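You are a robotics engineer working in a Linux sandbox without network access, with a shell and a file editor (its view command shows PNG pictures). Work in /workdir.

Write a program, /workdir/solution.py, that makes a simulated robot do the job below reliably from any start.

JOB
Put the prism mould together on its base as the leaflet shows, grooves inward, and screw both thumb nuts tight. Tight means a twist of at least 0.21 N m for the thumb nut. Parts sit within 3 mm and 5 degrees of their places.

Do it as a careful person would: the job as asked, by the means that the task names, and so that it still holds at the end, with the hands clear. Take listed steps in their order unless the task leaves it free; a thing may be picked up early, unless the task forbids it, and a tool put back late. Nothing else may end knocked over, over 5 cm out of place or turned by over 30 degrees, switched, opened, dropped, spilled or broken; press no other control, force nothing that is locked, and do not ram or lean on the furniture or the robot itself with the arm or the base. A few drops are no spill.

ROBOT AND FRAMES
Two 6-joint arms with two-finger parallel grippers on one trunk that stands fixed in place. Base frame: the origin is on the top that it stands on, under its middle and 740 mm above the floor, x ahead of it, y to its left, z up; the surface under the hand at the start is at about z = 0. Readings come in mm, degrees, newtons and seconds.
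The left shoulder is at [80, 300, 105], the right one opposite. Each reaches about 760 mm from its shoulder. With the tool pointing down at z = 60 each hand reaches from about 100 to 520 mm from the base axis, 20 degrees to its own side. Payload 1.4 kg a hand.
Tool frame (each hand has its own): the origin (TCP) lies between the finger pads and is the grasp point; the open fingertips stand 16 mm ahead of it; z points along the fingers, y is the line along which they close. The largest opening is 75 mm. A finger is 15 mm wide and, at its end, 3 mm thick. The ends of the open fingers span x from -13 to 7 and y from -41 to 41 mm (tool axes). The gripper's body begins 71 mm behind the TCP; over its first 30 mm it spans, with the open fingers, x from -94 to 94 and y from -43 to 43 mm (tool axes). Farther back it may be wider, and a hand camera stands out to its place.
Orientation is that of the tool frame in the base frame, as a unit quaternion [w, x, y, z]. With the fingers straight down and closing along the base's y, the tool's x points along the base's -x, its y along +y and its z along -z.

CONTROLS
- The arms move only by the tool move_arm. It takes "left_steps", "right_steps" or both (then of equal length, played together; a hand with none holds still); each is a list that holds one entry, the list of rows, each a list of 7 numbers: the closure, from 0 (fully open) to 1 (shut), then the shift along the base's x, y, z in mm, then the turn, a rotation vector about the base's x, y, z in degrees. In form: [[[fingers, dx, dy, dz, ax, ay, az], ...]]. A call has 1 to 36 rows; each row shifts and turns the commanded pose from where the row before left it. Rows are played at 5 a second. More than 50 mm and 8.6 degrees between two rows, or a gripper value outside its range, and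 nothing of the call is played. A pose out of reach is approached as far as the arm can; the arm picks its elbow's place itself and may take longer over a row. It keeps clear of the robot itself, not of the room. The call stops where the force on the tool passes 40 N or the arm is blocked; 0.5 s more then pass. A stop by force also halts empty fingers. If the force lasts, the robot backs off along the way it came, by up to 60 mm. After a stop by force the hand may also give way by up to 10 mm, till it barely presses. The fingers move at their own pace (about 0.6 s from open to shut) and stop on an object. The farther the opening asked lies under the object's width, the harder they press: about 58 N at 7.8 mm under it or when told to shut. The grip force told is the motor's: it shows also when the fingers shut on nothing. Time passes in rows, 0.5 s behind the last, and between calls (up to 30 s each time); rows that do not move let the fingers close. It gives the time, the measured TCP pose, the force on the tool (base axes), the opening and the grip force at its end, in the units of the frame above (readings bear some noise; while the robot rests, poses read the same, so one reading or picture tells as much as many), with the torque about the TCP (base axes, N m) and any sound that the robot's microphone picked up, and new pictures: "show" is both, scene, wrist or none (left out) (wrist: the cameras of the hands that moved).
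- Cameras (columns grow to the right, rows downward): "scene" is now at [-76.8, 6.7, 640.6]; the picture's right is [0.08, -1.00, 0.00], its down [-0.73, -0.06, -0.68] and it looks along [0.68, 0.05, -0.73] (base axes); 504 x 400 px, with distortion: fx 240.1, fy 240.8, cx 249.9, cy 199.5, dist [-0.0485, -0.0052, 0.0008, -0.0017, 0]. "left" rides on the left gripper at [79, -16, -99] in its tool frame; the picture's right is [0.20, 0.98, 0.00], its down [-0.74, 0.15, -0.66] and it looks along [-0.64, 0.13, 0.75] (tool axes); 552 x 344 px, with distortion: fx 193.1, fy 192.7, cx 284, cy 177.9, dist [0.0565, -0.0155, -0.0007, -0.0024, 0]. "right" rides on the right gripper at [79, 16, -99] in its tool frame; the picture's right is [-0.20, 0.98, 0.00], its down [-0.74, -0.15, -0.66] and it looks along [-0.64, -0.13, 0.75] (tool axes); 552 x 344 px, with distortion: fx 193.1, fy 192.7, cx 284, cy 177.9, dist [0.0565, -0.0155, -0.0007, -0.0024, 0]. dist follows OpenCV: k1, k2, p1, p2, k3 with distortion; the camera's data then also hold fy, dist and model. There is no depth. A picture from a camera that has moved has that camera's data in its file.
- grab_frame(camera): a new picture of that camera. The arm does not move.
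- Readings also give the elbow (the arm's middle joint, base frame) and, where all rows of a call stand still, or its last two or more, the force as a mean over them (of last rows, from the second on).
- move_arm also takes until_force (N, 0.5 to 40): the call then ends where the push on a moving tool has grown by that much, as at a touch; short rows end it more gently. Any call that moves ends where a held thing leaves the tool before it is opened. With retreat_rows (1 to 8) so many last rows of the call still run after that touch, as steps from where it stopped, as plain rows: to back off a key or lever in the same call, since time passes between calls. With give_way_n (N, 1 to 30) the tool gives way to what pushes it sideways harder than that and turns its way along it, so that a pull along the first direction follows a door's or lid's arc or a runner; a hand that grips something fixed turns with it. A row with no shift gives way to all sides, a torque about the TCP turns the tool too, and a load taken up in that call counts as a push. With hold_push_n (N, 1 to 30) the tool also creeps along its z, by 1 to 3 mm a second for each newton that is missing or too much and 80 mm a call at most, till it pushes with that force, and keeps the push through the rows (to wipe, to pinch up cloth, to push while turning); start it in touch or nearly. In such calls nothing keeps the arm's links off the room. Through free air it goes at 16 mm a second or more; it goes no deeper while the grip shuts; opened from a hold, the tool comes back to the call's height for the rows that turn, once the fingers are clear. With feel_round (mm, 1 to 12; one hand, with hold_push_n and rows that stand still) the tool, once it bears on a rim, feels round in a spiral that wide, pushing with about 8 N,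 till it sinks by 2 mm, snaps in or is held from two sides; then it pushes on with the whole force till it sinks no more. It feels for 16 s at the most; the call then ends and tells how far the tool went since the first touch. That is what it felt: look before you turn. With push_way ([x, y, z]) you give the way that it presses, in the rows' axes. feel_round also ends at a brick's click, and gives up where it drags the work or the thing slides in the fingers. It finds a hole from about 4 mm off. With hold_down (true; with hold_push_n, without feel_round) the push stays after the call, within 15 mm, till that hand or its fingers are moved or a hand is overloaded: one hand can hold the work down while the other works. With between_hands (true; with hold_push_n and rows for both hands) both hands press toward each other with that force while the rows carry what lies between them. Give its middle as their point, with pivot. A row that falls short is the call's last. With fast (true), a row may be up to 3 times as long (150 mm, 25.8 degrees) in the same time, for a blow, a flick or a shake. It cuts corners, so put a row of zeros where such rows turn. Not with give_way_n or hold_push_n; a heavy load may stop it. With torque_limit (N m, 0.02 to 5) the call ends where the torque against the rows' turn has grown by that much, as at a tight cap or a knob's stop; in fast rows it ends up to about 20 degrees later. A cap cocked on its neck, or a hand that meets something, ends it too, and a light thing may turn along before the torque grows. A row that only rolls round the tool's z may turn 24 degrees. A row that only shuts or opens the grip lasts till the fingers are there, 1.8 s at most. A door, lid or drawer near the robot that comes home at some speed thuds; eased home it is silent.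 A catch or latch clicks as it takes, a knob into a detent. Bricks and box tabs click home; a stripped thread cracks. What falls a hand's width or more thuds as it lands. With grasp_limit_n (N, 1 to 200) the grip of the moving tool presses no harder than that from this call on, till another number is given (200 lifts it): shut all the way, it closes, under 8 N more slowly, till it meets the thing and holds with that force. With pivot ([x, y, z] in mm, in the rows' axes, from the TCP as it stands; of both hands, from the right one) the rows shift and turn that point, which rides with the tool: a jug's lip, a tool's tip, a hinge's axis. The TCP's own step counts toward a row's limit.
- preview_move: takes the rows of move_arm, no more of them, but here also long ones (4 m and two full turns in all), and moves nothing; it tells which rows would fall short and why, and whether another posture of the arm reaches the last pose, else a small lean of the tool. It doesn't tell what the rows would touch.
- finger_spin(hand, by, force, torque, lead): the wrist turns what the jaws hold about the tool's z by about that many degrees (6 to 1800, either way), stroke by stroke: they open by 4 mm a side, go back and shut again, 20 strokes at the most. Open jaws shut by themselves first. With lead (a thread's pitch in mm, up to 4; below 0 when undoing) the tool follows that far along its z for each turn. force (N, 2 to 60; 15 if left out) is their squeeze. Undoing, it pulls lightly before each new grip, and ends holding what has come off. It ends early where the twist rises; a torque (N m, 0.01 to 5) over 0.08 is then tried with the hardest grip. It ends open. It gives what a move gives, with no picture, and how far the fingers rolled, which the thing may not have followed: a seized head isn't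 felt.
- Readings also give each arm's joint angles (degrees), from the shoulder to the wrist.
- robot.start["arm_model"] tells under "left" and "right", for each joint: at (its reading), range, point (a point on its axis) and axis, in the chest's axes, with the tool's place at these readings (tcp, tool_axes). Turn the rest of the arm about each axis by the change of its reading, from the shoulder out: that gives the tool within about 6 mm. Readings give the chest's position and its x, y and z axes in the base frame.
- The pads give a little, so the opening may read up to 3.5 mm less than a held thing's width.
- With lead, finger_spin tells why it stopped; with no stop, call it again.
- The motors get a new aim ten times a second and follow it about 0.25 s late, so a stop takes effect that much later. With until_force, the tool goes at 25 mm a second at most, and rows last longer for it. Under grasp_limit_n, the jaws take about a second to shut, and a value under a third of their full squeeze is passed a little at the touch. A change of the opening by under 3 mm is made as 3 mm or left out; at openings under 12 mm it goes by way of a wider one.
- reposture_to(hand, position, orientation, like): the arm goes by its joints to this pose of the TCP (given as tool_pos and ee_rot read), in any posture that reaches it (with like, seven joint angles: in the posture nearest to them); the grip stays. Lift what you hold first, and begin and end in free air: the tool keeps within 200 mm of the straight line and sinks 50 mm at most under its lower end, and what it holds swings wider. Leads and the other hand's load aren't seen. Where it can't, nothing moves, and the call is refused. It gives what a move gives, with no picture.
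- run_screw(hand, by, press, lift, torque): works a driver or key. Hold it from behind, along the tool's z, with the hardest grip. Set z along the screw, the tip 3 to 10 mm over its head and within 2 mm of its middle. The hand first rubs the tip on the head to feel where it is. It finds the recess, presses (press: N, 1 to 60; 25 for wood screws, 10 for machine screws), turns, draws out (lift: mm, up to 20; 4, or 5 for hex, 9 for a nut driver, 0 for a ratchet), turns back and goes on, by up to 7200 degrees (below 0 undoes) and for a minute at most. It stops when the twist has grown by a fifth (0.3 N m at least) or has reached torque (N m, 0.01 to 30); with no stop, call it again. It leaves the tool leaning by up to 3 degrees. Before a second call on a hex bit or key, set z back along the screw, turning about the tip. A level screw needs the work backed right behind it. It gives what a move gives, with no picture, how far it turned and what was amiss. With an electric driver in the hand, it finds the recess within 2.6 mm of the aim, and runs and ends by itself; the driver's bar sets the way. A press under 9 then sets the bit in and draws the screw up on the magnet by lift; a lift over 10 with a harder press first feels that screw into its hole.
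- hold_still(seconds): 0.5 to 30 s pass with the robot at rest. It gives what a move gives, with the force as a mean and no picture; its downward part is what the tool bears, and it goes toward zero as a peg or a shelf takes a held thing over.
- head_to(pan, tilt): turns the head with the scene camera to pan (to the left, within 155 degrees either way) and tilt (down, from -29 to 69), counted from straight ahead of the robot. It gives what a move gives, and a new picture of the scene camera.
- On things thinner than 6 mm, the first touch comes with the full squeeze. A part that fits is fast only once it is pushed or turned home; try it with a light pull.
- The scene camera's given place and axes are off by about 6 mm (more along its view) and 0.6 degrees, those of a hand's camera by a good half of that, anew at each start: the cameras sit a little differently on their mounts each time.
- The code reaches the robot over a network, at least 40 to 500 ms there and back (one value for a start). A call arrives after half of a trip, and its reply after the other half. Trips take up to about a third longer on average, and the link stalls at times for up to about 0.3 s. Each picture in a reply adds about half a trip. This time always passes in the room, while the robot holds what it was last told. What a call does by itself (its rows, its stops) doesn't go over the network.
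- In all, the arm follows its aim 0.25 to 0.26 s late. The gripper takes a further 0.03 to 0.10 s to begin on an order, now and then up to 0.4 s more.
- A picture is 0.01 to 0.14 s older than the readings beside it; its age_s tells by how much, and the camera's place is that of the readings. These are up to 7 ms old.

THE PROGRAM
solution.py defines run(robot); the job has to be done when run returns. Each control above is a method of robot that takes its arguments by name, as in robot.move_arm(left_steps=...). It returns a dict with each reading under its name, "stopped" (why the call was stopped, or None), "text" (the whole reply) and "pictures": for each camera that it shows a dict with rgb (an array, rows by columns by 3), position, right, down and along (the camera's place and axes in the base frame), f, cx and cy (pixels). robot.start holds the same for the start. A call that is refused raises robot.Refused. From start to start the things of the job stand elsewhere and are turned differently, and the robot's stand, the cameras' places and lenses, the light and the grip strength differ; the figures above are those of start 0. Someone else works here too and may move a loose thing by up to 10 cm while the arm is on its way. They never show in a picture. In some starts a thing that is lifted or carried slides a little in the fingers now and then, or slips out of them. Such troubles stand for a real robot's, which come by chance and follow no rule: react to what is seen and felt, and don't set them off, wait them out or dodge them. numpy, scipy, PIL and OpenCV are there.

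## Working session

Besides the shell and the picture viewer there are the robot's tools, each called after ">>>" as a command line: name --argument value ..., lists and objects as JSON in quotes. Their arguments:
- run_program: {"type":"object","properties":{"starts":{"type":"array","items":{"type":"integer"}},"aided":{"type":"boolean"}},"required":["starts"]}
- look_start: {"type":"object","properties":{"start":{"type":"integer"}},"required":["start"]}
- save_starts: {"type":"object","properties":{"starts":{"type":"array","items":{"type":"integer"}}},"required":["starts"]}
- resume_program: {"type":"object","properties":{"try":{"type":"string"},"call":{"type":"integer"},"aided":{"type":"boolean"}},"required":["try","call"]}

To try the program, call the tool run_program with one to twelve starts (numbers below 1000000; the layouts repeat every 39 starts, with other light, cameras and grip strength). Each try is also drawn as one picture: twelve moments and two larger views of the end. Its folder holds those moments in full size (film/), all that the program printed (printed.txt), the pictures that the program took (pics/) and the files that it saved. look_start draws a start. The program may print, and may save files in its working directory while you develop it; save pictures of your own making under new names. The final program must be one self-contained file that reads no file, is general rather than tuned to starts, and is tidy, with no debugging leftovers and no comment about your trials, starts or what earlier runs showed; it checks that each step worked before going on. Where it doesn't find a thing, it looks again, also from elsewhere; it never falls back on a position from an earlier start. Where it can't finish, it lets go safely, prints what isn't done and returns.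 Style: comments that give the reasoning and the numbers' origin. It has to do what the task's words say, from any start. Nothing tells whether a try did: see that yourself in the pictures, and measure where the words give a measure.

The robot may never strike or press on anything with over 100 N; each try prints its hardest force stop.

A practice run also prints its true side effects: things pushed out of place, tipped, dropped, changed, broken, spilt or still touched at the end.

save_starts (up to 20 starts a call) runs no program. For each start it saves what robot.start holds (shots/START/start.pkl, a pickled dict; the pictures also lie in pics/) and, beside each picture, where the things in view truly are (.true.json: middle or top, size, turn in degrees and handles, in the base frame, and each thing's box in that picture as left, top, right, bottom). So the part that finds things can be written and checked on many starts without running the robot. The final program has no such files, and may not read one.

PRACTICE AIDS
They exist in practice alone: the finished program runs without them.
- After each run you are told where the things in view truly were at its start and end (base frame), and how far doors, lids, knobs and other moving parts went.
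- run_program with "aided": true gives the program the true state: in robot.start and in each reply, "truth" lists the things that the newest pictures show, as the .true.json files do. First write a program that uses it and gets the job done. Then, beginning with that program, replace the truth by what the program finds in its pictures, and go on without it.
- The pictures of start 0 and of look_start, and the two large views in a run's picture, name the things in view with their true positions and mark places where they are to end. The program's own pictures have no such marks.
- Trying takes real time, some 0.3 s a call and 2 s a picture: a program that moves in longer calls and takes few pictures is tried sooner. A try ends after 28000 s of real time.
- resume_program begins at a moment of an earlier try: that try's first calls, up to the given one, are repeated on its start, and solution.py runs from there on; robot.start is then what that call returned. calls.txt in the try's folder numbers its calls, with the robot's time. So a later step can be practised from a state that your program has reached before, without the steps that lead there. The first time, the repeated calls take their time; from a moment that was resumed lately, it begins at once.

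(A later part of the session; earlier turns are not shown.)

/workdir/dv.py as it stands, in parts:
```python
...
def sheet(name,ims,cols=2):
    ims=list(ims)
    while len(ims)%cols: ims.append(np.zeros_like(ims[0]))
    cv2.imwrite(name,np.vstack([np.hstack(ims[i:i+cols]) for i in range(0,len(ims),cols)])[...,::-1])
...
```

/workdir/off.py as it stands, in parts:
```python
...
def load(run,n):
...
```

>>> run_program --starts '[3,8,12,17,19,21,24,26,28,30,35,37]' --aided true

```text
start 3: the program ran to its end; ended at 20 s after 8 calls; force stops 0; side effects: none; picture: runs/017_start3/film.png
truly, at the start (base frame, mm): prism mould base middle [282.0, 79.0, 51.0], turned -92.0 degrees; mould wall middle [240.0, 376.0, 24.0], turned -90.0 degrees; mould wall middle [290.0, 384.0, 24.0], turned -90.0 degrees; mould wall middle [340.0, 376.0, 24.0], turned -90.0 degrees; mould wall middle [390.0, 384.0, 24.0], turned -90.0 degrees; grooved end plate middle [190.0, 380.0, 24.0], turned 0.0 degrees; grooved end plate middle [188.0, -230.0, 24.0], turned 0.0 degrees; filling hopper middle [348.0, -230.0, 18.0], turned -90.0 degrees; spacer collar middle [225.0, -143.0, 16.0], turned 59.0 degrees; spacer collar middle [233.0, -195.0, 16.0], turned -90.0 degrees; thumb nut middle [233.0, -265.0, 12.0], turned -90.0 degrees; thumb nut middle [233.0, -330.0, 12.0], turned -90.0 degrees; hopper tray middle [295.0, -230.0, 6.0], turned -90.0 degrees; wall tray middle [295.0, 380.0, 6.0], turned -90.0 degrees; prism mould leaflet middle [551.0, 110.0, 133.0], turned -91.0 degrees; platform scale tare button middle [790.0, -343.0, -5.0], slid to -0.0 (shut 0.0, open 2.0)
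truly, at the end (base frame, mm): prism mould base middle [282.0, 79.0, 51.0], turned -92.0 degrees; mould wall middle [240.0, 376.0, 24.0], turned -90.0 degrees; mould wall middle [290.0, 384.0, 24.0], turned -90.0 degrees; mould wall middle [340.0, 376.0, 24.0], turned -90.0 degrees; mould wall middle [390.0, 384.0, 24.0], turned -90.0 degrees; grooved end plate middle [190.0, 380.0, 24.0], turned 0.0 degrees; grooved end plate middle [188.0, -230.0, 24.0], turned 0.0 degrees; filling hopper middle [348.0, -230.0, 18.0], turned -90.0 degrees; spacer collar middle [225.0, -143.0, 16.0], turned 59.0 degrees; spacer collar middle [233.0, -195.0, 16.0], turned -90.0 degrees; thumb nut middle [233.0, -265.0, 12.0], turned -90.0 degrees; thumb nut middle [233.0, -330.0, 12.0], turned -90.0 degrees; hopper tray middle [295.0, -230.0, 6.0], turned -90.0 degrees; wall tray middle [295.0, 380.0, 6.0], turned -90.0 degrees; prism mould leaflet middle [551.0, 110.0, 133.0], turned -91.0 degrees
truly, parts that move: platform scale tare button slides from 0 (shut) to 2 (open) mm: -0 at the start, -0 to -0 on the way, -0 at the end; chest of test sheets this monday drawer slides from 0 (shut) to 260 (open) mm: 0 at the start, 0 to 0 on the way, 0 at the end; chest of test sheets this tuesday drawer slides from 0 (shut) to 260 (open) mm: 0 at the start, 0 to 0 on the way, 0 at the end

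start 8: the program ran to its end; ended at 17 s after 8 calls; force stops 0; side effects: none; picture: runs/017_start8/film.png
truly, at the start (base frame, mm): prism mould base middle [306.0, 47.0, 51.0], turned -89.0 degrees; mould wall middle [290.0, 326.0, 24.0], turned -90.0 degrees; mould wall middle [340.0, 334.0, 24.0], turned -90.0 degrees; mould wall middle [381.0, 304.0, 24.0], turned 102.0 degrees; mould wall middle [440.0, 334.0, 24.0], turned -90.0 degrees; grooved end plate middle [240.0, 330.0, 24.0], turned 0.0 degrees; grooved end plate middle [238.0, -280.0, 24.0], turned 0.0 degrees; filling hopper middle [398.0, -280.0, 18.0], turned -90.0 degrees; spacer collar middle [283.0, -180.0, 16.0], turned -90.0 degrees; spacer collar middle [283.0, -245.0, 16.0], turned -90.0 degrees; thumb nut middle [283.0, -315.0, 12.0], turned -90.0 degrees; thumb nut middle [283.0, -380.0, 12.0], turned -90.0 degrees; wall tray middle [345.0, 330.0, 6.0], turned -90.0 degrees; hopper tray middle [345.0, -280.0, 6.0], turned -90.0 degrees; prism mould leaflet middle [603.0, 21.0, 133.0], turned -90.0 degrees
truly, at the end (base frame, mm): prism mould base middle [306.0, 47.0, 51.0], turned -89.0 degrees; mould wall middle [290.0, 326.0, 24.0], turned -90.0 degrees; mould wall middle [340.0, 334.0, 24.0], turned -90.0 degrees; mould wall middle [381.0, 304.0, 24.0], turned 102.0 degrees; mould wall middle [440.0, 334.0, 24.0], turned -90.0 degrees; grooved end plate middle [240.0, 330.0, 24.0], turned 0.0 degrees; grooved end plate middle [238.0, -280.0, 24.0], turned 0.0 degrees; filling hopper middle [398.0, -280.0, 18.0], turned -90.0 degrees; spacer collar middle [283.0, -180.0, 16.0], turned -90.0 degrees; spacer collar middle [283.0, -245.0, 16.0],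 turned -90.0 degrees; thumb nut middle [283.0, -315.0, 12.0], turned -90.0 degrees; thumb nut middle [283.0, -380.0, 12.0], turned -90.0 degrees; hopper tray middle [345.0, -280.0, 6.0], turned -90.0 degrees; wall tray middle [345.0, 330.0, 6.0], turned -90.0 degrees
truly, parts that move: chest of test sheets this monday drawer slides from 0 (shut) to 260 (open) mm: 0 at the start, 0 to 0 on the way, 0 at the end; chest of test sheets this tuesday drawer slides from 0 (shut) to 260 (open) mm: 0 at the start, 0 to 0 on the way, 0 at the end

start 12: the program ran to its end; ended at 20 s after 8 calls; force stops 0; side effects: none; picture: runs/017_start12/film.png
truly, at the start (base frame, mm): prism mould base middle [279.0, 81.0, 51.0], turned -89.0 degrees; mould wall middle [240.0, 376.0, 24.0], turned -90.0 degrees; mould wall middle [290.0, 384.0, 24.0], turned -90.0 degrees; mould wall middle [340.0, 376.0, 24.0], turned -90.0 degrees; mould wall middle [405.0, 405.0, 24.0], turned -95.0 degrees; grooved end plate middle [190.0, 380.0, 24.0], turned 0.0 degrees; grooved end plate middle [188.0, -230.0, 24.0], turned 0.0 degrees; filling hopper middle [348.0, -230.0, 18.0], turned -90.0 degrees; spacer collar middle [233.0, -130.0, 16.0], turned -90.0 degrees; spacer collar middle [233.0, -195.0, 16.0], turned -90.0 degrees; thumb nut middle [233.0, -265.0, 12.0], turned -90.0 degrees; thumb nut middle [233.0, -330.0, 12.0], turned -90.0 degrees; hopper tray middle [295.0, -230.0, 6.0], turned -90.0 degrees; wall tray middle [295.0, 380.0, 6.0], turned -90.0 degrees; prism mould leaflet middle [555.0, 90.0, 133.0], turned -90.0 degrees; platform scale tare button middle [790.0, -343.0, -5.0], slid to -0.0 (shut 0.0, open 2.0)
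truly, at the end (base frame, mm): prism mould base middle [279.0, 81.0, 51.0], turned -89.0 degrees; mould wall middle [240.0, 376.0, 24.0], turned -90.0 degrees; mould wall middle [290.0, 384.0, 24.0], turned -90.0 degrees; mould wall middle [340.0, 376.0, 24.0], turned -90.0 degrees; mould wall middle [405.0, 405.0, 24.0], turned -95.0 degrees; grooved end plate middle [190.0, 380.0, 24.0], turned 0.0 degrees; grooved end plate middle [188.0, -230.0, 24.0], turned 0.0 degrees; filling hopper middle [348.0, -230.0, 18.0], turned -90.0 degrees; spacer collar middle [233.0, -130.0, 16.0], turned -90.0 degrees; spacer collar middle [233.0, -195.0, 16.0], turned -90.0 degrees; thumb nut middle [233.0, -265.0, 12.0], turned -90.0 degrees; thumb nut middle [233.0, -330.0, 12.0], turned -90.0 degrees; hopper tray middle [295.0, -230.0, 6.0], turned -90.0 degrees; wall tray middle [295.0, 380.0, 6.0], turned -90.0 degrees; prism mould leaflet middle [555.0, 90.0, 133.0], turned -90.0 degrees
truly, parts that move: platform scale tare button slides from 0 (shut) to 2 (open) mm: -0 at the start, -0 to -0 on the way, -0 at the end; chest of test sheets this monday drawer slides from 0 (shut) to 260 (open) mm: 0 at the start, 0 to 0 on the way, 0 at the end; chest of test sheets this tuesday drawer slides from 0 (shut) to 260 (open) mm: 0 at the start, 0 to 0 on the way, 0 at the end

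start 17: the program ran to its end; ended at 17 s after 8 calls; force stops 0; side effects: none; picture: runs/017_start17/film.png
truly, at the start (base frame, mm): prism mould base middle [315.0, 79.0, 51.0], turned -89.0 degrees; mould wall middle [240.0, 376.0, 24.0], turned -90.0 degrees; mould wall middle [290.0, 384.0, 24.0], turned -90.0 degrees; mould wall middle [340.0, 376.0, 24.0], turned -90.0 degrees; mould wall middle [390.0, 384.0, 24.0], turned -90.0 degrees; grooved end plate middle [190.0, 380.0, 24.0], turned 0.0 degrees; grooved end plate middle [188.0, -230.0, 24.0], turned 0.0 degrees; filling hopper middle [348.0, -230.0, 18.0], turned -90.0 degrees; spacer collar middle [233.0, -130.0, 16.0], turned -90.0 degrees; spacer collar middle [233.0, -195.0, 16.0], turned -90.0 degrees; thumb nut middle [233.0, -265.0, 12.0], turned -90.0 degrees; thumb nut middle [233.0, -330.0, 12.0], turned -90.0 degrees; hopper tray middle [295.0, -230.0, 6.0], turned -90.0 degrees; wall tray middle [295.0, 380.0, 6.0], turned -90.0 degrees; prism mould leaflet middle [550.0, 91.0, 133.0], turned -91.0 degrees; platform scale tare button middle [790.0, -343.0, -5.0], slid to -0.0 (shut 0.0, open 2.0)
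truly, at the end (base frame, mm): prism mould base middle [315.0, 79.0, 51.0], turned -89.0 degrees; mould wall middle [240.0, 376.0, 24.0], turned -90.0 degrees; mould wall middle [290.0, 384.0, 24.0], turned -90.0 degrees; mould wall middle [340.0, 376.0, 24.0], turned -90.0 degrees; mould wall middle [390.0, 384.0, 24.0], turned -90.0 degrees; grooved end plate middle [190.0, 380.0, 24.0], turned 0.0 degrees; grooved end plate middle [188.0, -230.0, 24.0], turned 0.0 degrees; filling hopper middle [348.0, -230.0, 18.0], turned -90.0 degrees; spacer collar middle [233.0, -130.0, 16.0], turned -90.0 degrees; spacer collar middle [233.0, -195.0, 16.0], turned -90.0 degrees; thumb nut middle [233.0, -265.0, 12.0], turned -90.0 degrees; thumb nut middle [233.0, -330.0, 12.0], turned -90.0 degrees; hopper tray middle [295.0, -230.0, 6.0], turned -90.0 degrees; wall tray middle [295.0, 380.0, 6.0], turned -90.0 degrees; prism mould leaflet middle [550.0, 91.0, 133.0], turned -91.0 degrees
truly, parts that move: platform scale tare button slides from 0 (shut) to 2 (open) mm: -0 at the start, -0 to -0 on the way, -0 at the end; chest of test sheets this monday drawer slides from 0 (shut) to 260 (open) mm: 0 at the start, 0 to 0 on the way, 0 at the end; chest of test sheets this tuesday drawer slides from 0 (shut) to 260 (open) mm: 0 at the start, 0 to 0 on the way, 0 at the end

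start 19: the program ran to its end; ended at 17 s after 8 calls; force stops 0; side effects: none; picture: runs/017_start19/film.png
truly, at the start (base frame, mm): prism mould base middle [324.0, 52.0, 51.0], turned -90.0 degrees; mould wall middle [290.0, 326.0, 24.0], turned -90.0 degrees; mould wall middle [340.0, 334.0, 24.0], turned -90.0 degrees; mould wall middle [390.0, 326.0, 24.0], turned -90.0 degrees; mould wall middle [448.0, 301.0, 24.0], turned -86.0 degrees; grooved end plate middle [240.0, 330.0, 24.0], turned 0.0 degrees; grooved end plate middle [238.0, -280.0, 24.0], turned 0.0 degrees; filling hopper middle [398.0, -280.0, 18.0], turned -90.0 degrees; spacer collar middle [283.0, -180.0, 16.0], turned -90.0 degrees; spacer collar middle [283.0, -245.0, 16.0], turned -90.0 degrees; thumb nut middle [283.0, -380.0, 12.0], turned -90.0 degrees; wall tray middle [345.0, 330.0, 6.0], turned -90.0 degrees; hopper tray middle [345.0, -280.0, 6.0], turned -90.0 degrees; prism mould leaflet middle [603.0, 81.0, 133.0], turned -91.0 degrees
truly, at the end (base frame, mm): prism mould base middle [324.0, 52.0, 51.0], turned -90.0 degrees; mould wall middle [290.0, 326.0, 24.0], turned -90.0 degrees; mould wall middle [340.0, 334.0, 24.0], turned -90.0 degrees; mould wall middle [390.0, 326.0, 24.0], turned -90.0 degrees; mould wall middle [448.0, 301.0, 24.0], turned -86.0 degrees; grooved end plate middle [240.0, 330.0, 24.0], turned 0.0 degrees; grooved end plate middle [238.0, -280.0, 24.0], turned 0.0 degrees; filling hopper middle [398.0, -280.0, 18.0], turned -90.0 degrees; spacer collar middle [283.0, -180.0, 16.0], turned -90.0 degrees; spacer collar middle [283.0, -245.0, 16.0], turned -90.0 degrees; thumb nut middle [167.0, -347.0, 8.0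], turned 5.0 degrees; thumb nut middle [283.0, -380.0, 12.0], turned -90.0 degrees; hopper tray middle [345.0, -280.0, 6.0], turned -90.0 degrees; wall tray middle [345.0, 330.0, 6.0], turned -90.0 degrees; prism mould leaflet middle [603.0, 81.0, 133.0], turned -91.0 degrees
truly, parts that move: chest of test sheets this monday drawer slides from 0 (shut) to 260 (open) mm: 0 at the start, 0 to 0 on the way, 0 at the end; chest of test sheets this tuesday drawer slides from 0 (shut) to 260 (open) mm: 0 at the start, 0 to 0 on the way, 0 at the end

start 21: the program ran to its end; ended at 18 s after 8 calls; force stops 0; side effects: none; picture: runs/017_start21/film.png
truly, at the start (base frame, mm): prism mould base middle [350.0, 49.0, 51.0], turned -88.0 degrees; mould wall middle [290.0, 326.0, 24.0], turned -90.0 degrees; mould wall middle [340.0, 334.0, 24.0], turned -90.0 degrees; mould wall middle [390.0, 326.0, 24.0], turned -90.0 degrees; mould wall middle [440.0, 334.0, 24.0], turned -90.0 degrees; grooved end plate middle [240.0, 330.0, 24.0], turned 0.0 degrees; grooved end plate middle [238.0, -280.0, 24.0], turned 0.0 degrees; filling hopper middle [398.0, -280.0, 18.0], turned -90.0 degrees; spacer collar middle [295.0, -179.0, 16.0], turned 95.0 degrees; spacer collar middle [283.0, -245.0, 16.0], turned -90.0 degrees; thumb nut middle [283.0, -315.0, 12.0], turned -90.0 degrees; thumb nut middle [283.0, -380.0, 12.0], turned -90.0 degrees; wall tray middle [345.0, 330.0, 6.0], turned -90.0 degrees; hopper tray middle [345.0, -280.0, 6.0], turned -90.0 degrees; prism mould leaflet middle [605.0, 40.0, 133.0], turned -90.0 degrees
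truly, at the end (base frame, mm): prism mould base middle [350.0, 49.0, 51.0], turned -88.0 degrees; mould wall middle [290.0, 326.0, 24.0], turned -90.0 degrees; mould wall middle [340.0, 334.0, 24.0], turned -90.0 degrees; mould wall middle [390.0, 326.0, 24.0], turned -90.0 degrees; mould wall middle [440.0, 334.0, 24.0], turned -90.0 degrees; grooved end plate middle [240.0, 330.0, 24.0], turned 0.0 degrees; grooved end plate middle [238.0, -280.0, 24.0], turned 0.0 degrees; filling hopper middle [398.0, -280.0, 18.0], turned -90.0 degrees; spacer collar middle [295.0, -179.0, 16.0], turned 95.0 degrees; spacer collar middle [283.0, -245.0, 16.0], turned -90.0 degrees; thumb nut middle [283.0, -315.0, 12.0], turned -90.0 degrees; thumb nut middle [283.0, -380.0, 12.0], turned -90.0 degrees; hopper tray middle [345.0, -280.0, 6.0], turned -90.0 degrees; wall tray middle [345.0, 330.0, 6.0], turned -90.0 degrees; prism mould leaflet middle [605.0, 40.0, 133.0], turned -90.0 degrees
truly, parts that move: chest of test sheets this monday drawer slides from 0 (shut) to 260 (open) mm: 0 at the start, 0 to 0 on the way, 0 at the end

start 24: the program ran to its end; ended at 16 s after 8 calls; force stops 0; side effects: none; picture: runs/017_start24/film.png
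truly, at the start (base frame, mm): prism mould base middle [272.0, 82.0, 51.0], turned -86.0 degrees; mould wall middle [240.0, 376.0, 24.0], turned -90.0 degrees; mould wall middle [290.0, 384.0, 24.0], turned -90.0 degrees; mould wall middle [340.0, 376.0, 24.0], turned -90.0 degrees; mould wall middle [390.0, 384.0, 24.0], turned -90.0 degrees; grooved end plate middle [190.0, 380.0, 24.0], turned 0.0 degrees; grooved end plate middle [188.0, -230.0, 24.0], turned 0.0 degrees; filling hopper middle [348.0, -230.0, 18.0], turned -90.0 degrees; spacer collar middle [233.0, -159.0, 16.0], turned -173.0 degrees; spacer collar middle [233.0, -195.0, 16.0], turned -90.0 degrees; thumb nut middle [233.0, -265.0, 12.0], turned -90.0 degrees; thumb nut middle [233.0, -330.0, 12.0], turned -90.0 degrees; hopper tray middle [295.0, -230.0, 6.0], turned -90.0 degrees; wall tray middle [295.0, 380.0, 6.0], turned -90.0 degrees; prism mould leaflet middle [550.0, 65.0, 133.0], turned -90.0 degrees; platform scale tare button middle [790.0, -343.0, -5.0], slid to -0.0 (shut 0.0, open 2.0)
truly, at the end (base frame, mm): prism mould base middle [272.0, 82.0, 51.0], turned -86.0 degrees; mould wall middle [240.0, 376.0, 24.0], turned -90.0 degrees; mould wall middle [290.0, 384.0, 24.0], turned -90.0 degrees; mould wall middle [340.0, 376.0, 24.0], turned -90.0 degrees; mould wall middle [390.0, 384.0, 24.0], turned -90.0 degrees; grooved end plate middle [190.0, 380.0, 24.0], turned 0.0 degrees; grooved end plate middle [188.0, -230.0, 24.0], turned 0.0 degrees; filling hopper middle [348.0, -230.0, 18.0], turned -90.0 degrees; spacer collar middle [233.0, -159.0, 16.0], turned -173.0 degrees; spacer collar middle [233.0, -195.0, 16.0], turned -90.0 degrees; thumb nut middle [233.0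, -265.0, 12.0], turned -90.0 degrees; thumb nut middle [233.0, -330.0, 12.0], turned -90.0 degrees; hopper tray middle [295.0, -230.0, 6.0], turned -90.0 degrees; wall tray middle [295.0, 380.0, 6.0], turned -90.0 degrees; prism mould leaflet middle [550.0, 65.0, 133.0], turned -90.0 degrees
truly, parts that move: platform scale tare button slides from 0 (shut) to 2 (open) mm: -0 at the start, -0 to -0 on the way, -0 at the end; chest of test sheets this tuesday drawer slides from 0 (shut) to 260 (open) mm: 0 at the start, 0 to 0 on the way, 0 at the end

start 26: the program ran to its end; ended at 19 s after 8 calls; force stops 0; side effects: none; picture: runs/017_start26/film.png
truly, at the start (base frame, mm): prism mould base middle [271.0, 80.0, 51.0], turned -95.0 degrees; mould wall middle [240.0, 376.0, 24.0], turned -90.0 degrees; mould wall middle [290.0, 384.0, 24.0], turned -90.0 degrees; mould wall middle [340.0, 376.0, 24.0], turned -90.0 degrees; mould wall middle [389.0, 413.0, 24.0], turned -106.0 degrees; grooved end plate middle [190.0, 380.0, 24.0], turned 0.0 degrees; grooved end plate middle [188.0, -230.0, 24.0], turned 0.0 degrees; filling hopper middle [348.0, -230.0, 18.0], turned -90.0 degrees; spacer collar middle [233.0, -130.0, 16.0], turned -90.0 degrees; spacer collar middle [233.0, -195.0, 16.0], turned -90.0 degrees; thumb nut middle [233.0, -265.0, 12.0], turned -90.0 degrees; thumb nut middle [233.0, -330.0, 12.0], turned -90.0 degrees; hopper tray middle [295.0, -230.0, 6.0], turned -90.0 degrees; wall tray middle [295.0, 380.0, 6.0], turned -90.0 degrees; prism mould leaflet middle [555.0, 90.0, 133.0], turned -90.0 degrees; platform scale tare button middle [790.0, -343.0, -5.0], slid to -0.0 (shut 0.0, open 2.0)
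truly, at the end (base frame, mm): prism mould base middle [271.0, 80.0, 51.0], turned -95.0 degrees; mould wall middle [240.0, 376.0, 24.0], turned -90.0 degrees; mould wall middle [290.0, 384.0, 24.0], turned -90.0 degrees; mould wall middle [340.0, 376.0, 24.0], turned -90.0 degrees; mould wall middle [389.0, 413.0, 24.0], turned -106.0 degrees; grooved end plate middle [190.0, 380.0, 24.0], turned 0.0 degrees; grooved end plate middle [188.0, -230.0, 24.0], turned 0.0 degrees; filling hopper middle [348.0, -230.0, 18.0], turned -90.0 degrees; spacer collar middle [233.0, -130.0, 16.0], turned -90.0 degrees; spacer collar middle [233.0, -195.0, 16.0], turned -90.0 degrees; thumb nut middle [233.0, -265.0, 12.0], turned -90.0 degrees; thumb nut middle [233.0, -330.0, 12.0], turned -90.0 degrees; hopper tray middle [295.0, -230.0, 6.0], turned -90.0 degrees; wall tray middle [295.0, 380.0, 6.0], turned -90.0 degrees; prism mould leaflet middle [555.0, 90.0, 133.0], turned -90.0 degrees
truly, parts that move: platform scale tare button slides from 0 (shut) to 2 (open) mm: -0 at the start, -0 to -0 on the way, -0 at the end; chest of test sheets this monday drawer slides from 0 (shut) to 260 (open) mm: 0 at the start, 0 to 0 on the way, 0 at the end; chest of test sheets this tuesday drawer slides from 0 (shut) to 260 (open) mm: 0 at the start, 0 to 0 on the way, 0 at the end

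start 28: the program ran to its end; ended at 17 s after 8 calls; force stops 0; side effects: none; picture: runs/017_start28/film.png
truly, at the start (base frame, mm): prism mould base middle [322.0, 34.0, 51.0], turned -94.0 degrees; mould wall middle [290.0, 326.0, 24.0], turned -90.0 degrees; mould wall middle [347.0, 356.0, 24.0], turned 92.0 degrees; mould wall middle [390.0, 326.0, 24.0], turned -90.0 degrees; mould wall middle [440.0, 334.0, 24.0], turned -90.0 degrees; grooved end plate middle [240.0, 330.0, 24.0], turned 0.0 degrees; grooved end plate middle [238.0, -280.0, 24.0], turned 0.0 degrees; filling hopper middle [398.0, -280.0, 18.0], turned -90.0 degrees; spacer collar middle [270.0, -195.0, 16.0], turned -92.0 degrees; spacer collar middle [283.0, -245.0, 16.0], turned -90.0 degrees; thumb nut middle [283.0, -315.0, 12.0], turned -90.0 degrees; thumb nut middle [283.0, -380.0, 12.0], turned -90.0 degrees; wall tray middle [345.0, 330.0, 6.0], turned -90.0 degrees; hopper tray middle [345.0, -280.0, 6.0], turned -90.0 degrees; prism mould leaflet middle [605.0, 40.0, 133.0], turned -90.0 degrees
truly, at the end (base frame, mm): prism mould base middle [322.0, 34.0, 51.0], turned -94.0 degrees; mould wall middle [290.0, 326.0, 24.0], turned -90.0 degrees; mould wall middle [347.0, 356.0, 24.0], turned 92.0 degrees; mould wall middle [390.0, 326.0, 24.0], turned -90.0 degrees; mould wall middle [440.0, 334.0, 24.0], turned -90.0 degrees; grooved end plate middle [240.0, 330.0, 24.0], turned 0.0 degrees; grooved end plate middle [238.0, -280.0, 24.0], turned 0.0 degrees; filling hopper middle [398.0, -280.0, 18.0], turned -90.0 degrees; spacer collar middle [270.0, -195.0, 16.0], turned -92.0 degrees; spacer collar middle [283.0, -245.0, 16.0],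 turned -90.0 degrees; thumb nut middle [283.0, -315.0, 12.0], turned -90.0 degrees; thumb nut middle [283.0, -380.0, 12.0], turned -90.0 degrees; hopper tray middle [345.0, -280.0, 6.0], turned -90.0 degrees; wall tray middle [345.0, 330.0, 6.0], turned -90.0 degrees; prism mould leaflet middle [605.0, 40.0, 133.0], turned -90.0 degrees
truly, parts that move: chest of test sheets this monday drawer slides from 0 (shut) to 260 (open) mm: 0 at the start, 0 to 0 on the way, 0 at the end

start 30: the program ran to its end; ended at 19 s after 8 calls; force stops 0; side effects: none; picture: runs/017_start30/film.png
truly, at the start (base frame, mm): prism mould base middle [277.0, 91.0, 51.0], turned -99.0 degrees; mould wall middle [240.0, 376.0, 24.0], turned -90.0 degrees; mould wall middle [290.0, 384.0, 24.0], turned -90.0 degrees; mould wall middle [340.0, 376.0, 24.0], turned -90.0 degrees; mould wall middle [390.0, 384.0, 24.0], turned -90.0 degrees; grooved end plate middle [190.0, 380.0, 24.0], turned 0.0 degrees; grooved end plate middle [188.0, -230.0, 24.0], turned 0.0 degrees; filling hopper middle [348.0, -230.0, 18.0], turned -90.0 degrees; spacer collar middle [233.0, -149.0, 16.0], turned 66.0 degrees; spacer collar middle [233.0, -195.0, 16.0], turned -90.0 degrees; thumb nut middle [233.0, -265.0, 12.0], turned -90.0 degrees; thumb nut middle [233.0, -330.0, 12.0], turned -90.0 degrees; hopper tray middle [295.0, -230.0, 6.0], turned -90.0 degrees; wall tray middle [295.0, 380.0, 6.0], turned -90.0 degrees; prism mould leaflet middle [548.0, 73.0, 133.0], turned -90.0 degrees; platform scale tare button middle [790.0, -343.0, -5.0], slid to -0.0 (shut 0.0, open 2.0)
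truly, at the end (base frame, mm): prism mould base middle [277.0, 91.0, 51.0], turned -99.0 degrees; mould wall middle [240.0, 376.0, 24.0], turned -90.0 degrees; mould wall middle [290.0, 384.0, 24.0], turned -90.0 degrees; mould wall middle [340.0, 376.0, 24.0], turned -90.0 degrees; mould wall middle [390.0, 384.0, 24.0], turned -90.0 degrees; grooved end plate middle [190.0, 380.0, 24.0], turned 0.0 degrees; grooved end plate middle [188.0, -230.0, 24.0], turned 0.0 degrees; filling hopper middle [348.0, -230.0, 18.0], turned -90.0 degrees; spacer collar middle [233.0, -149.0, 16.0], turned 66.0 degrees; spacer collar middle [233.0, -195.0, 16.0], turned -90.0 degrees; thumb nut middle [233.0, -265.0, 12.0], turned -90.0 degrees; thumb nut middle [233.0, -330.0, 12.0], turned -90.0 degrees; hopper tray middle [295.0, -230.0, 6.0], turned -90.0 degrees; wall tray middle [295.0, 380.0, 6.0], turned -90.0 degrees; prism mould leaflet middle [548.0, 73.0, 133.0], turned -90.0 degrees
truly, parts that move: platform scale tare button slides from 0 (shut) to 2 (open) mm: -0 at the start, -0 to -0 on the way, -0 at the end; chest of test sheets this monday drawer slides from 0 (shut) to 260 (open) mm: 0 at the start, 0 to 0 on the way, 0 at the end; chest of test sheets this tuesday drawer slides from 0 (shut) to 260 (open) mm: 0 at the start, 0 to 0 on the way, 0 at the end

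start 35: the program ran to its end; ended at 17 s after 8 calls; force stops 0; side effects: none; picture: runs/017_start35/film.png
truly, at the start (base frame, mm): prism mould base middle [303.0, 55.0, 51.0], turned -91.0 degrees; mould wall middle [290.0, 326.0, 24.0], turned -90.0 degrees; mould wall middle [340.0, 334.0, 24.0], turned -90.0 degrees; mould wall middle [390.0, 326.0, 24.0], turned -90.0 degrees; mould wall middle [445.0, 359.0, 24.0], turned 72.0 degrees; grooved end plate middle [240.0, 330.0, 24.0], turned 0.0 degrees; grooved end plate middle [238.0, -280.0, 24.0], turned 0.0 degrees; filling hopper middle [398.0, -280.0, 18.0], turned -90.0 degrees; spacer collar middle [278.0, -205.0, 16.0], turned 30.0 degrees; spacer collar middle [283.0, -245.0, 16.0], turned -90.0 degrees; thumb nut middle [283.0, -315.0, 12.0], turned -90.0 degrees; thumb nut middle [283.0, -380.0, 12.0], turned -90.0 degrees; wall tray middle [345.0, 330.0, 6.0], turned -90.0 degrees; hopper tray middle [345.0, -280.0, 6.0], turned -90.0 degrees; prism mould leaflet middle [605.0, 40.0, 133.0], turned -90.0 degrees
truly, at the end (base frame, mm): prism mould base middle [303.0, 55.0, 51.0], turned -91.0 degrees; mould wall middle [290.0, 326.0, 24.0], turned -90.0 degrees; mould wall middle [340.0, 334.0, 24.0], turned -90.0 degrees; mould wall middle [390.0, 326.0, 24.0], turned -90.0 degrees; mould wall middle [445.0, 359.0, 24.0], turned 72.0 degrees; grooved end plate middle [240.0, 330.0, 24.0], turned 0.0 degrees; grooved end plate middle [238.0, -280.0, 24.0], turned 0.0 degrees; filling hopper middle [398.0, -280.0, 18.0], turned -90.0 degrees; spacer collar middle [278.0, -205.0, 16.0], turned 30.0 degrees; spacer collar middle [283.0, -245.0, 16.0], turned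 -90.0 degrees; thumb nut middle [283.0, -315.0, 12.0], turned -90.0 degrees; thumb nut middle [283.0, -380.0, 12.0], turned -90.0 degrees; hopper tray middle [345.0, -280.0, 6.0], turned -90.0 degrees; wall tray middle [345.0, 330.0, 6.0], turned -90.0 degrees; prism mould leaflet middle [605.0, 40.0, 133.0], turned -90.0 degrees
truly, parts that move: chest of test sheets this monday drawer slides from 0 (shut) to 260 (open) mm: 0 at the start, 0 to 0 on the way, 0 at the end

start 37: the program ran to its end; ended at 17 s after 8 calls; force stops 0; side effects: none; picture: runs/017_start37/film.png
truly, at the start (base frame, mm): prism mould base middle [288.0, 78.0, 51.0], turned -88.0 degrees; mould wall middle [240.0, 376.0, 24.0], turned -90.0 degrees; mould wall middle [290.0, 384.0, 24.0], turned -90.0 degrees; mould wall middle [340.0, 376.0, 24.0], turned -90.0 degrees; mould wall middle [404.0, 362.0, 24.0], turned -79.0 degrees; grooved end plate middle [190.0, 380.0, 24.0], turned 0.0 degrees; grooved end plate middle [188.0, -230.0, 24.0], turned 0.0 degrees; filling hopper middle [348.0, -230.0, 18.0], turned -90.0 degrees; spacer collar middle [233.0, -130.0, 16.0], turned -90.0 degrees; spacer collar middle [233.0, -195.0, 16.0], turned -90.0 degrees; thumb nut middle [233.0, -265.0, 12.0], turned -90.0 degrees; thumb nut middle [233.0, -330.0, 12.0], turned -90.0 degrees; wall tray middle [295.0, 380.0, 6.0], turned -90.0 degrees; hopper tray middle [295.0, -230.0, 6.0], turned -90.0 degrees; prism mould leaflet middle [549.0, 71.0, 133.0], turned -90.0 degrees; platform scale tare button middle [790.0, -343.0, -5.0], slid to -0.0 (shut 0.0, open 2.0)
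truly, at the end (base frame, mm): prism mould base middle [288.0, 78.0, 51.0], turned -88.0 degrees; mould wall middle [240.0, 376.0, 24.0], turned -90.0 degrees; mould wall middle [290.0, 384.0, 24.0], turned -90.0 degrees; mould wall middle [340.0, 376.0, 24.0], turned -90.0 degrees; mould wall middle [404.0, 362.0, 24.0], turned -79.0 degrees; grooved end plate middle [190.0, 380.0, 24.0], turned 0.0 degrees; grooved end plate middle [188.0, -230.0, 24.0], turned 0.0 degrees; filling hopper middle [348.0, -230.0, 18.0], turned -90.0 degrees; spacer collar middle [233.0, -130.0, 16.0], turned -90.0 degrees; spacer collar middle [233.0, -195.0, 16.0], turned -90.0 degrees; thumb nut middle [233.0, -265.0, 12.0], turned -90.0 degrees; thumb nut middle [233.0, -330.0, 12.0], turned -90.0 degrees; hopper tray middle [295.0, -230.0, 6.0], turned -90.0 degrees; wall tray middle [295.0, 380.0, 6.0], turned -90.0 degrees; prism mould leaflet middle [549.0, 71.0, 133.0], turned -90.0 degrees
truly, parts that move: platform scale tare button slides from 0 (shut) to 2 (open) mm: -0 at the start, -0 to -0 on the way, -0 at the end; chest of test sheets this monday drawer slides from 0 (shut) to 260 (open) mm: 0 at the start, 0 to 0 on the way, 0 at the end; chest of test sheets this tuesday drawer slides from 0 (shut) to 260 (open) mm: 0 at the start, 0 to 0 on the way, 0 at the end
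```

```bash
cd /workdir && python - <<'E'
import pickle,glob,cv2
from dv import *
ims=[]
for s in (19,8,26,35,30,24):
    d=pickle.load(open(f'runs/017_start{s}/parked.pkl','rb'))
    ims.append(cv2.resize(d[1][1]['rgb'][80:330],None,fx=1.8,fy=1.8,interpolation=cv2.INTER_CUBIC))
sheet('v/a.png',ims)
ims=[]
for s in (19,8,26):
    d=pickle.load(open(f'runs/017_start{s}/parked.pkl','rb'))
    ims+=[cv2.resize(d[k][1]['rgb'],None,fx=1.3,fy=1.3,interpolation=cv2.INTER_CUBIC) for k in (2,3)]
sheet('v/b.png',ims)
E
stat -c '%y %n' runs/017_start*/parked.pkl
```

```text
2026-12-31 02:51:44.851576084 +0000 runs/017_start12/parked.pkl
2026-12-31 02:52:26.840093367 +0000 runs/017_start17/parked.pkl
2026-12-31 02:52:05.589073167 +0000 runs/017_start19/parked.pkl
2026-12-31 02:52:07.200692020 +0000 runs/017_start21/parked.pkl
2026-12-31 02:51:40.682794253 +0000 runs/017_start24/parked.pkl
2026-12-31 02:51:38.104028178 +0000 runs/017_start26/parked.pkl
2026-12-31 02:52:02.130191863 +0000 runs/017_start28/parked.pkl
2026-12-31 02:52:28.077805692 +0000 runs/017_start3/parked.pkl
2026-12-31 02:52:31.729792444 +0000 runs/017_start30/parked.pkl
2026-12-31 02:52:29.958572157 +0000 runs/017_start35/parked.pkl
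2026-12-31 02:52:06.426408296 +0000 runs/017_start37/parked.pkl
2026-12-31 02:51:40.047339848 +0000 runs/017_start8/parked.pkl
```

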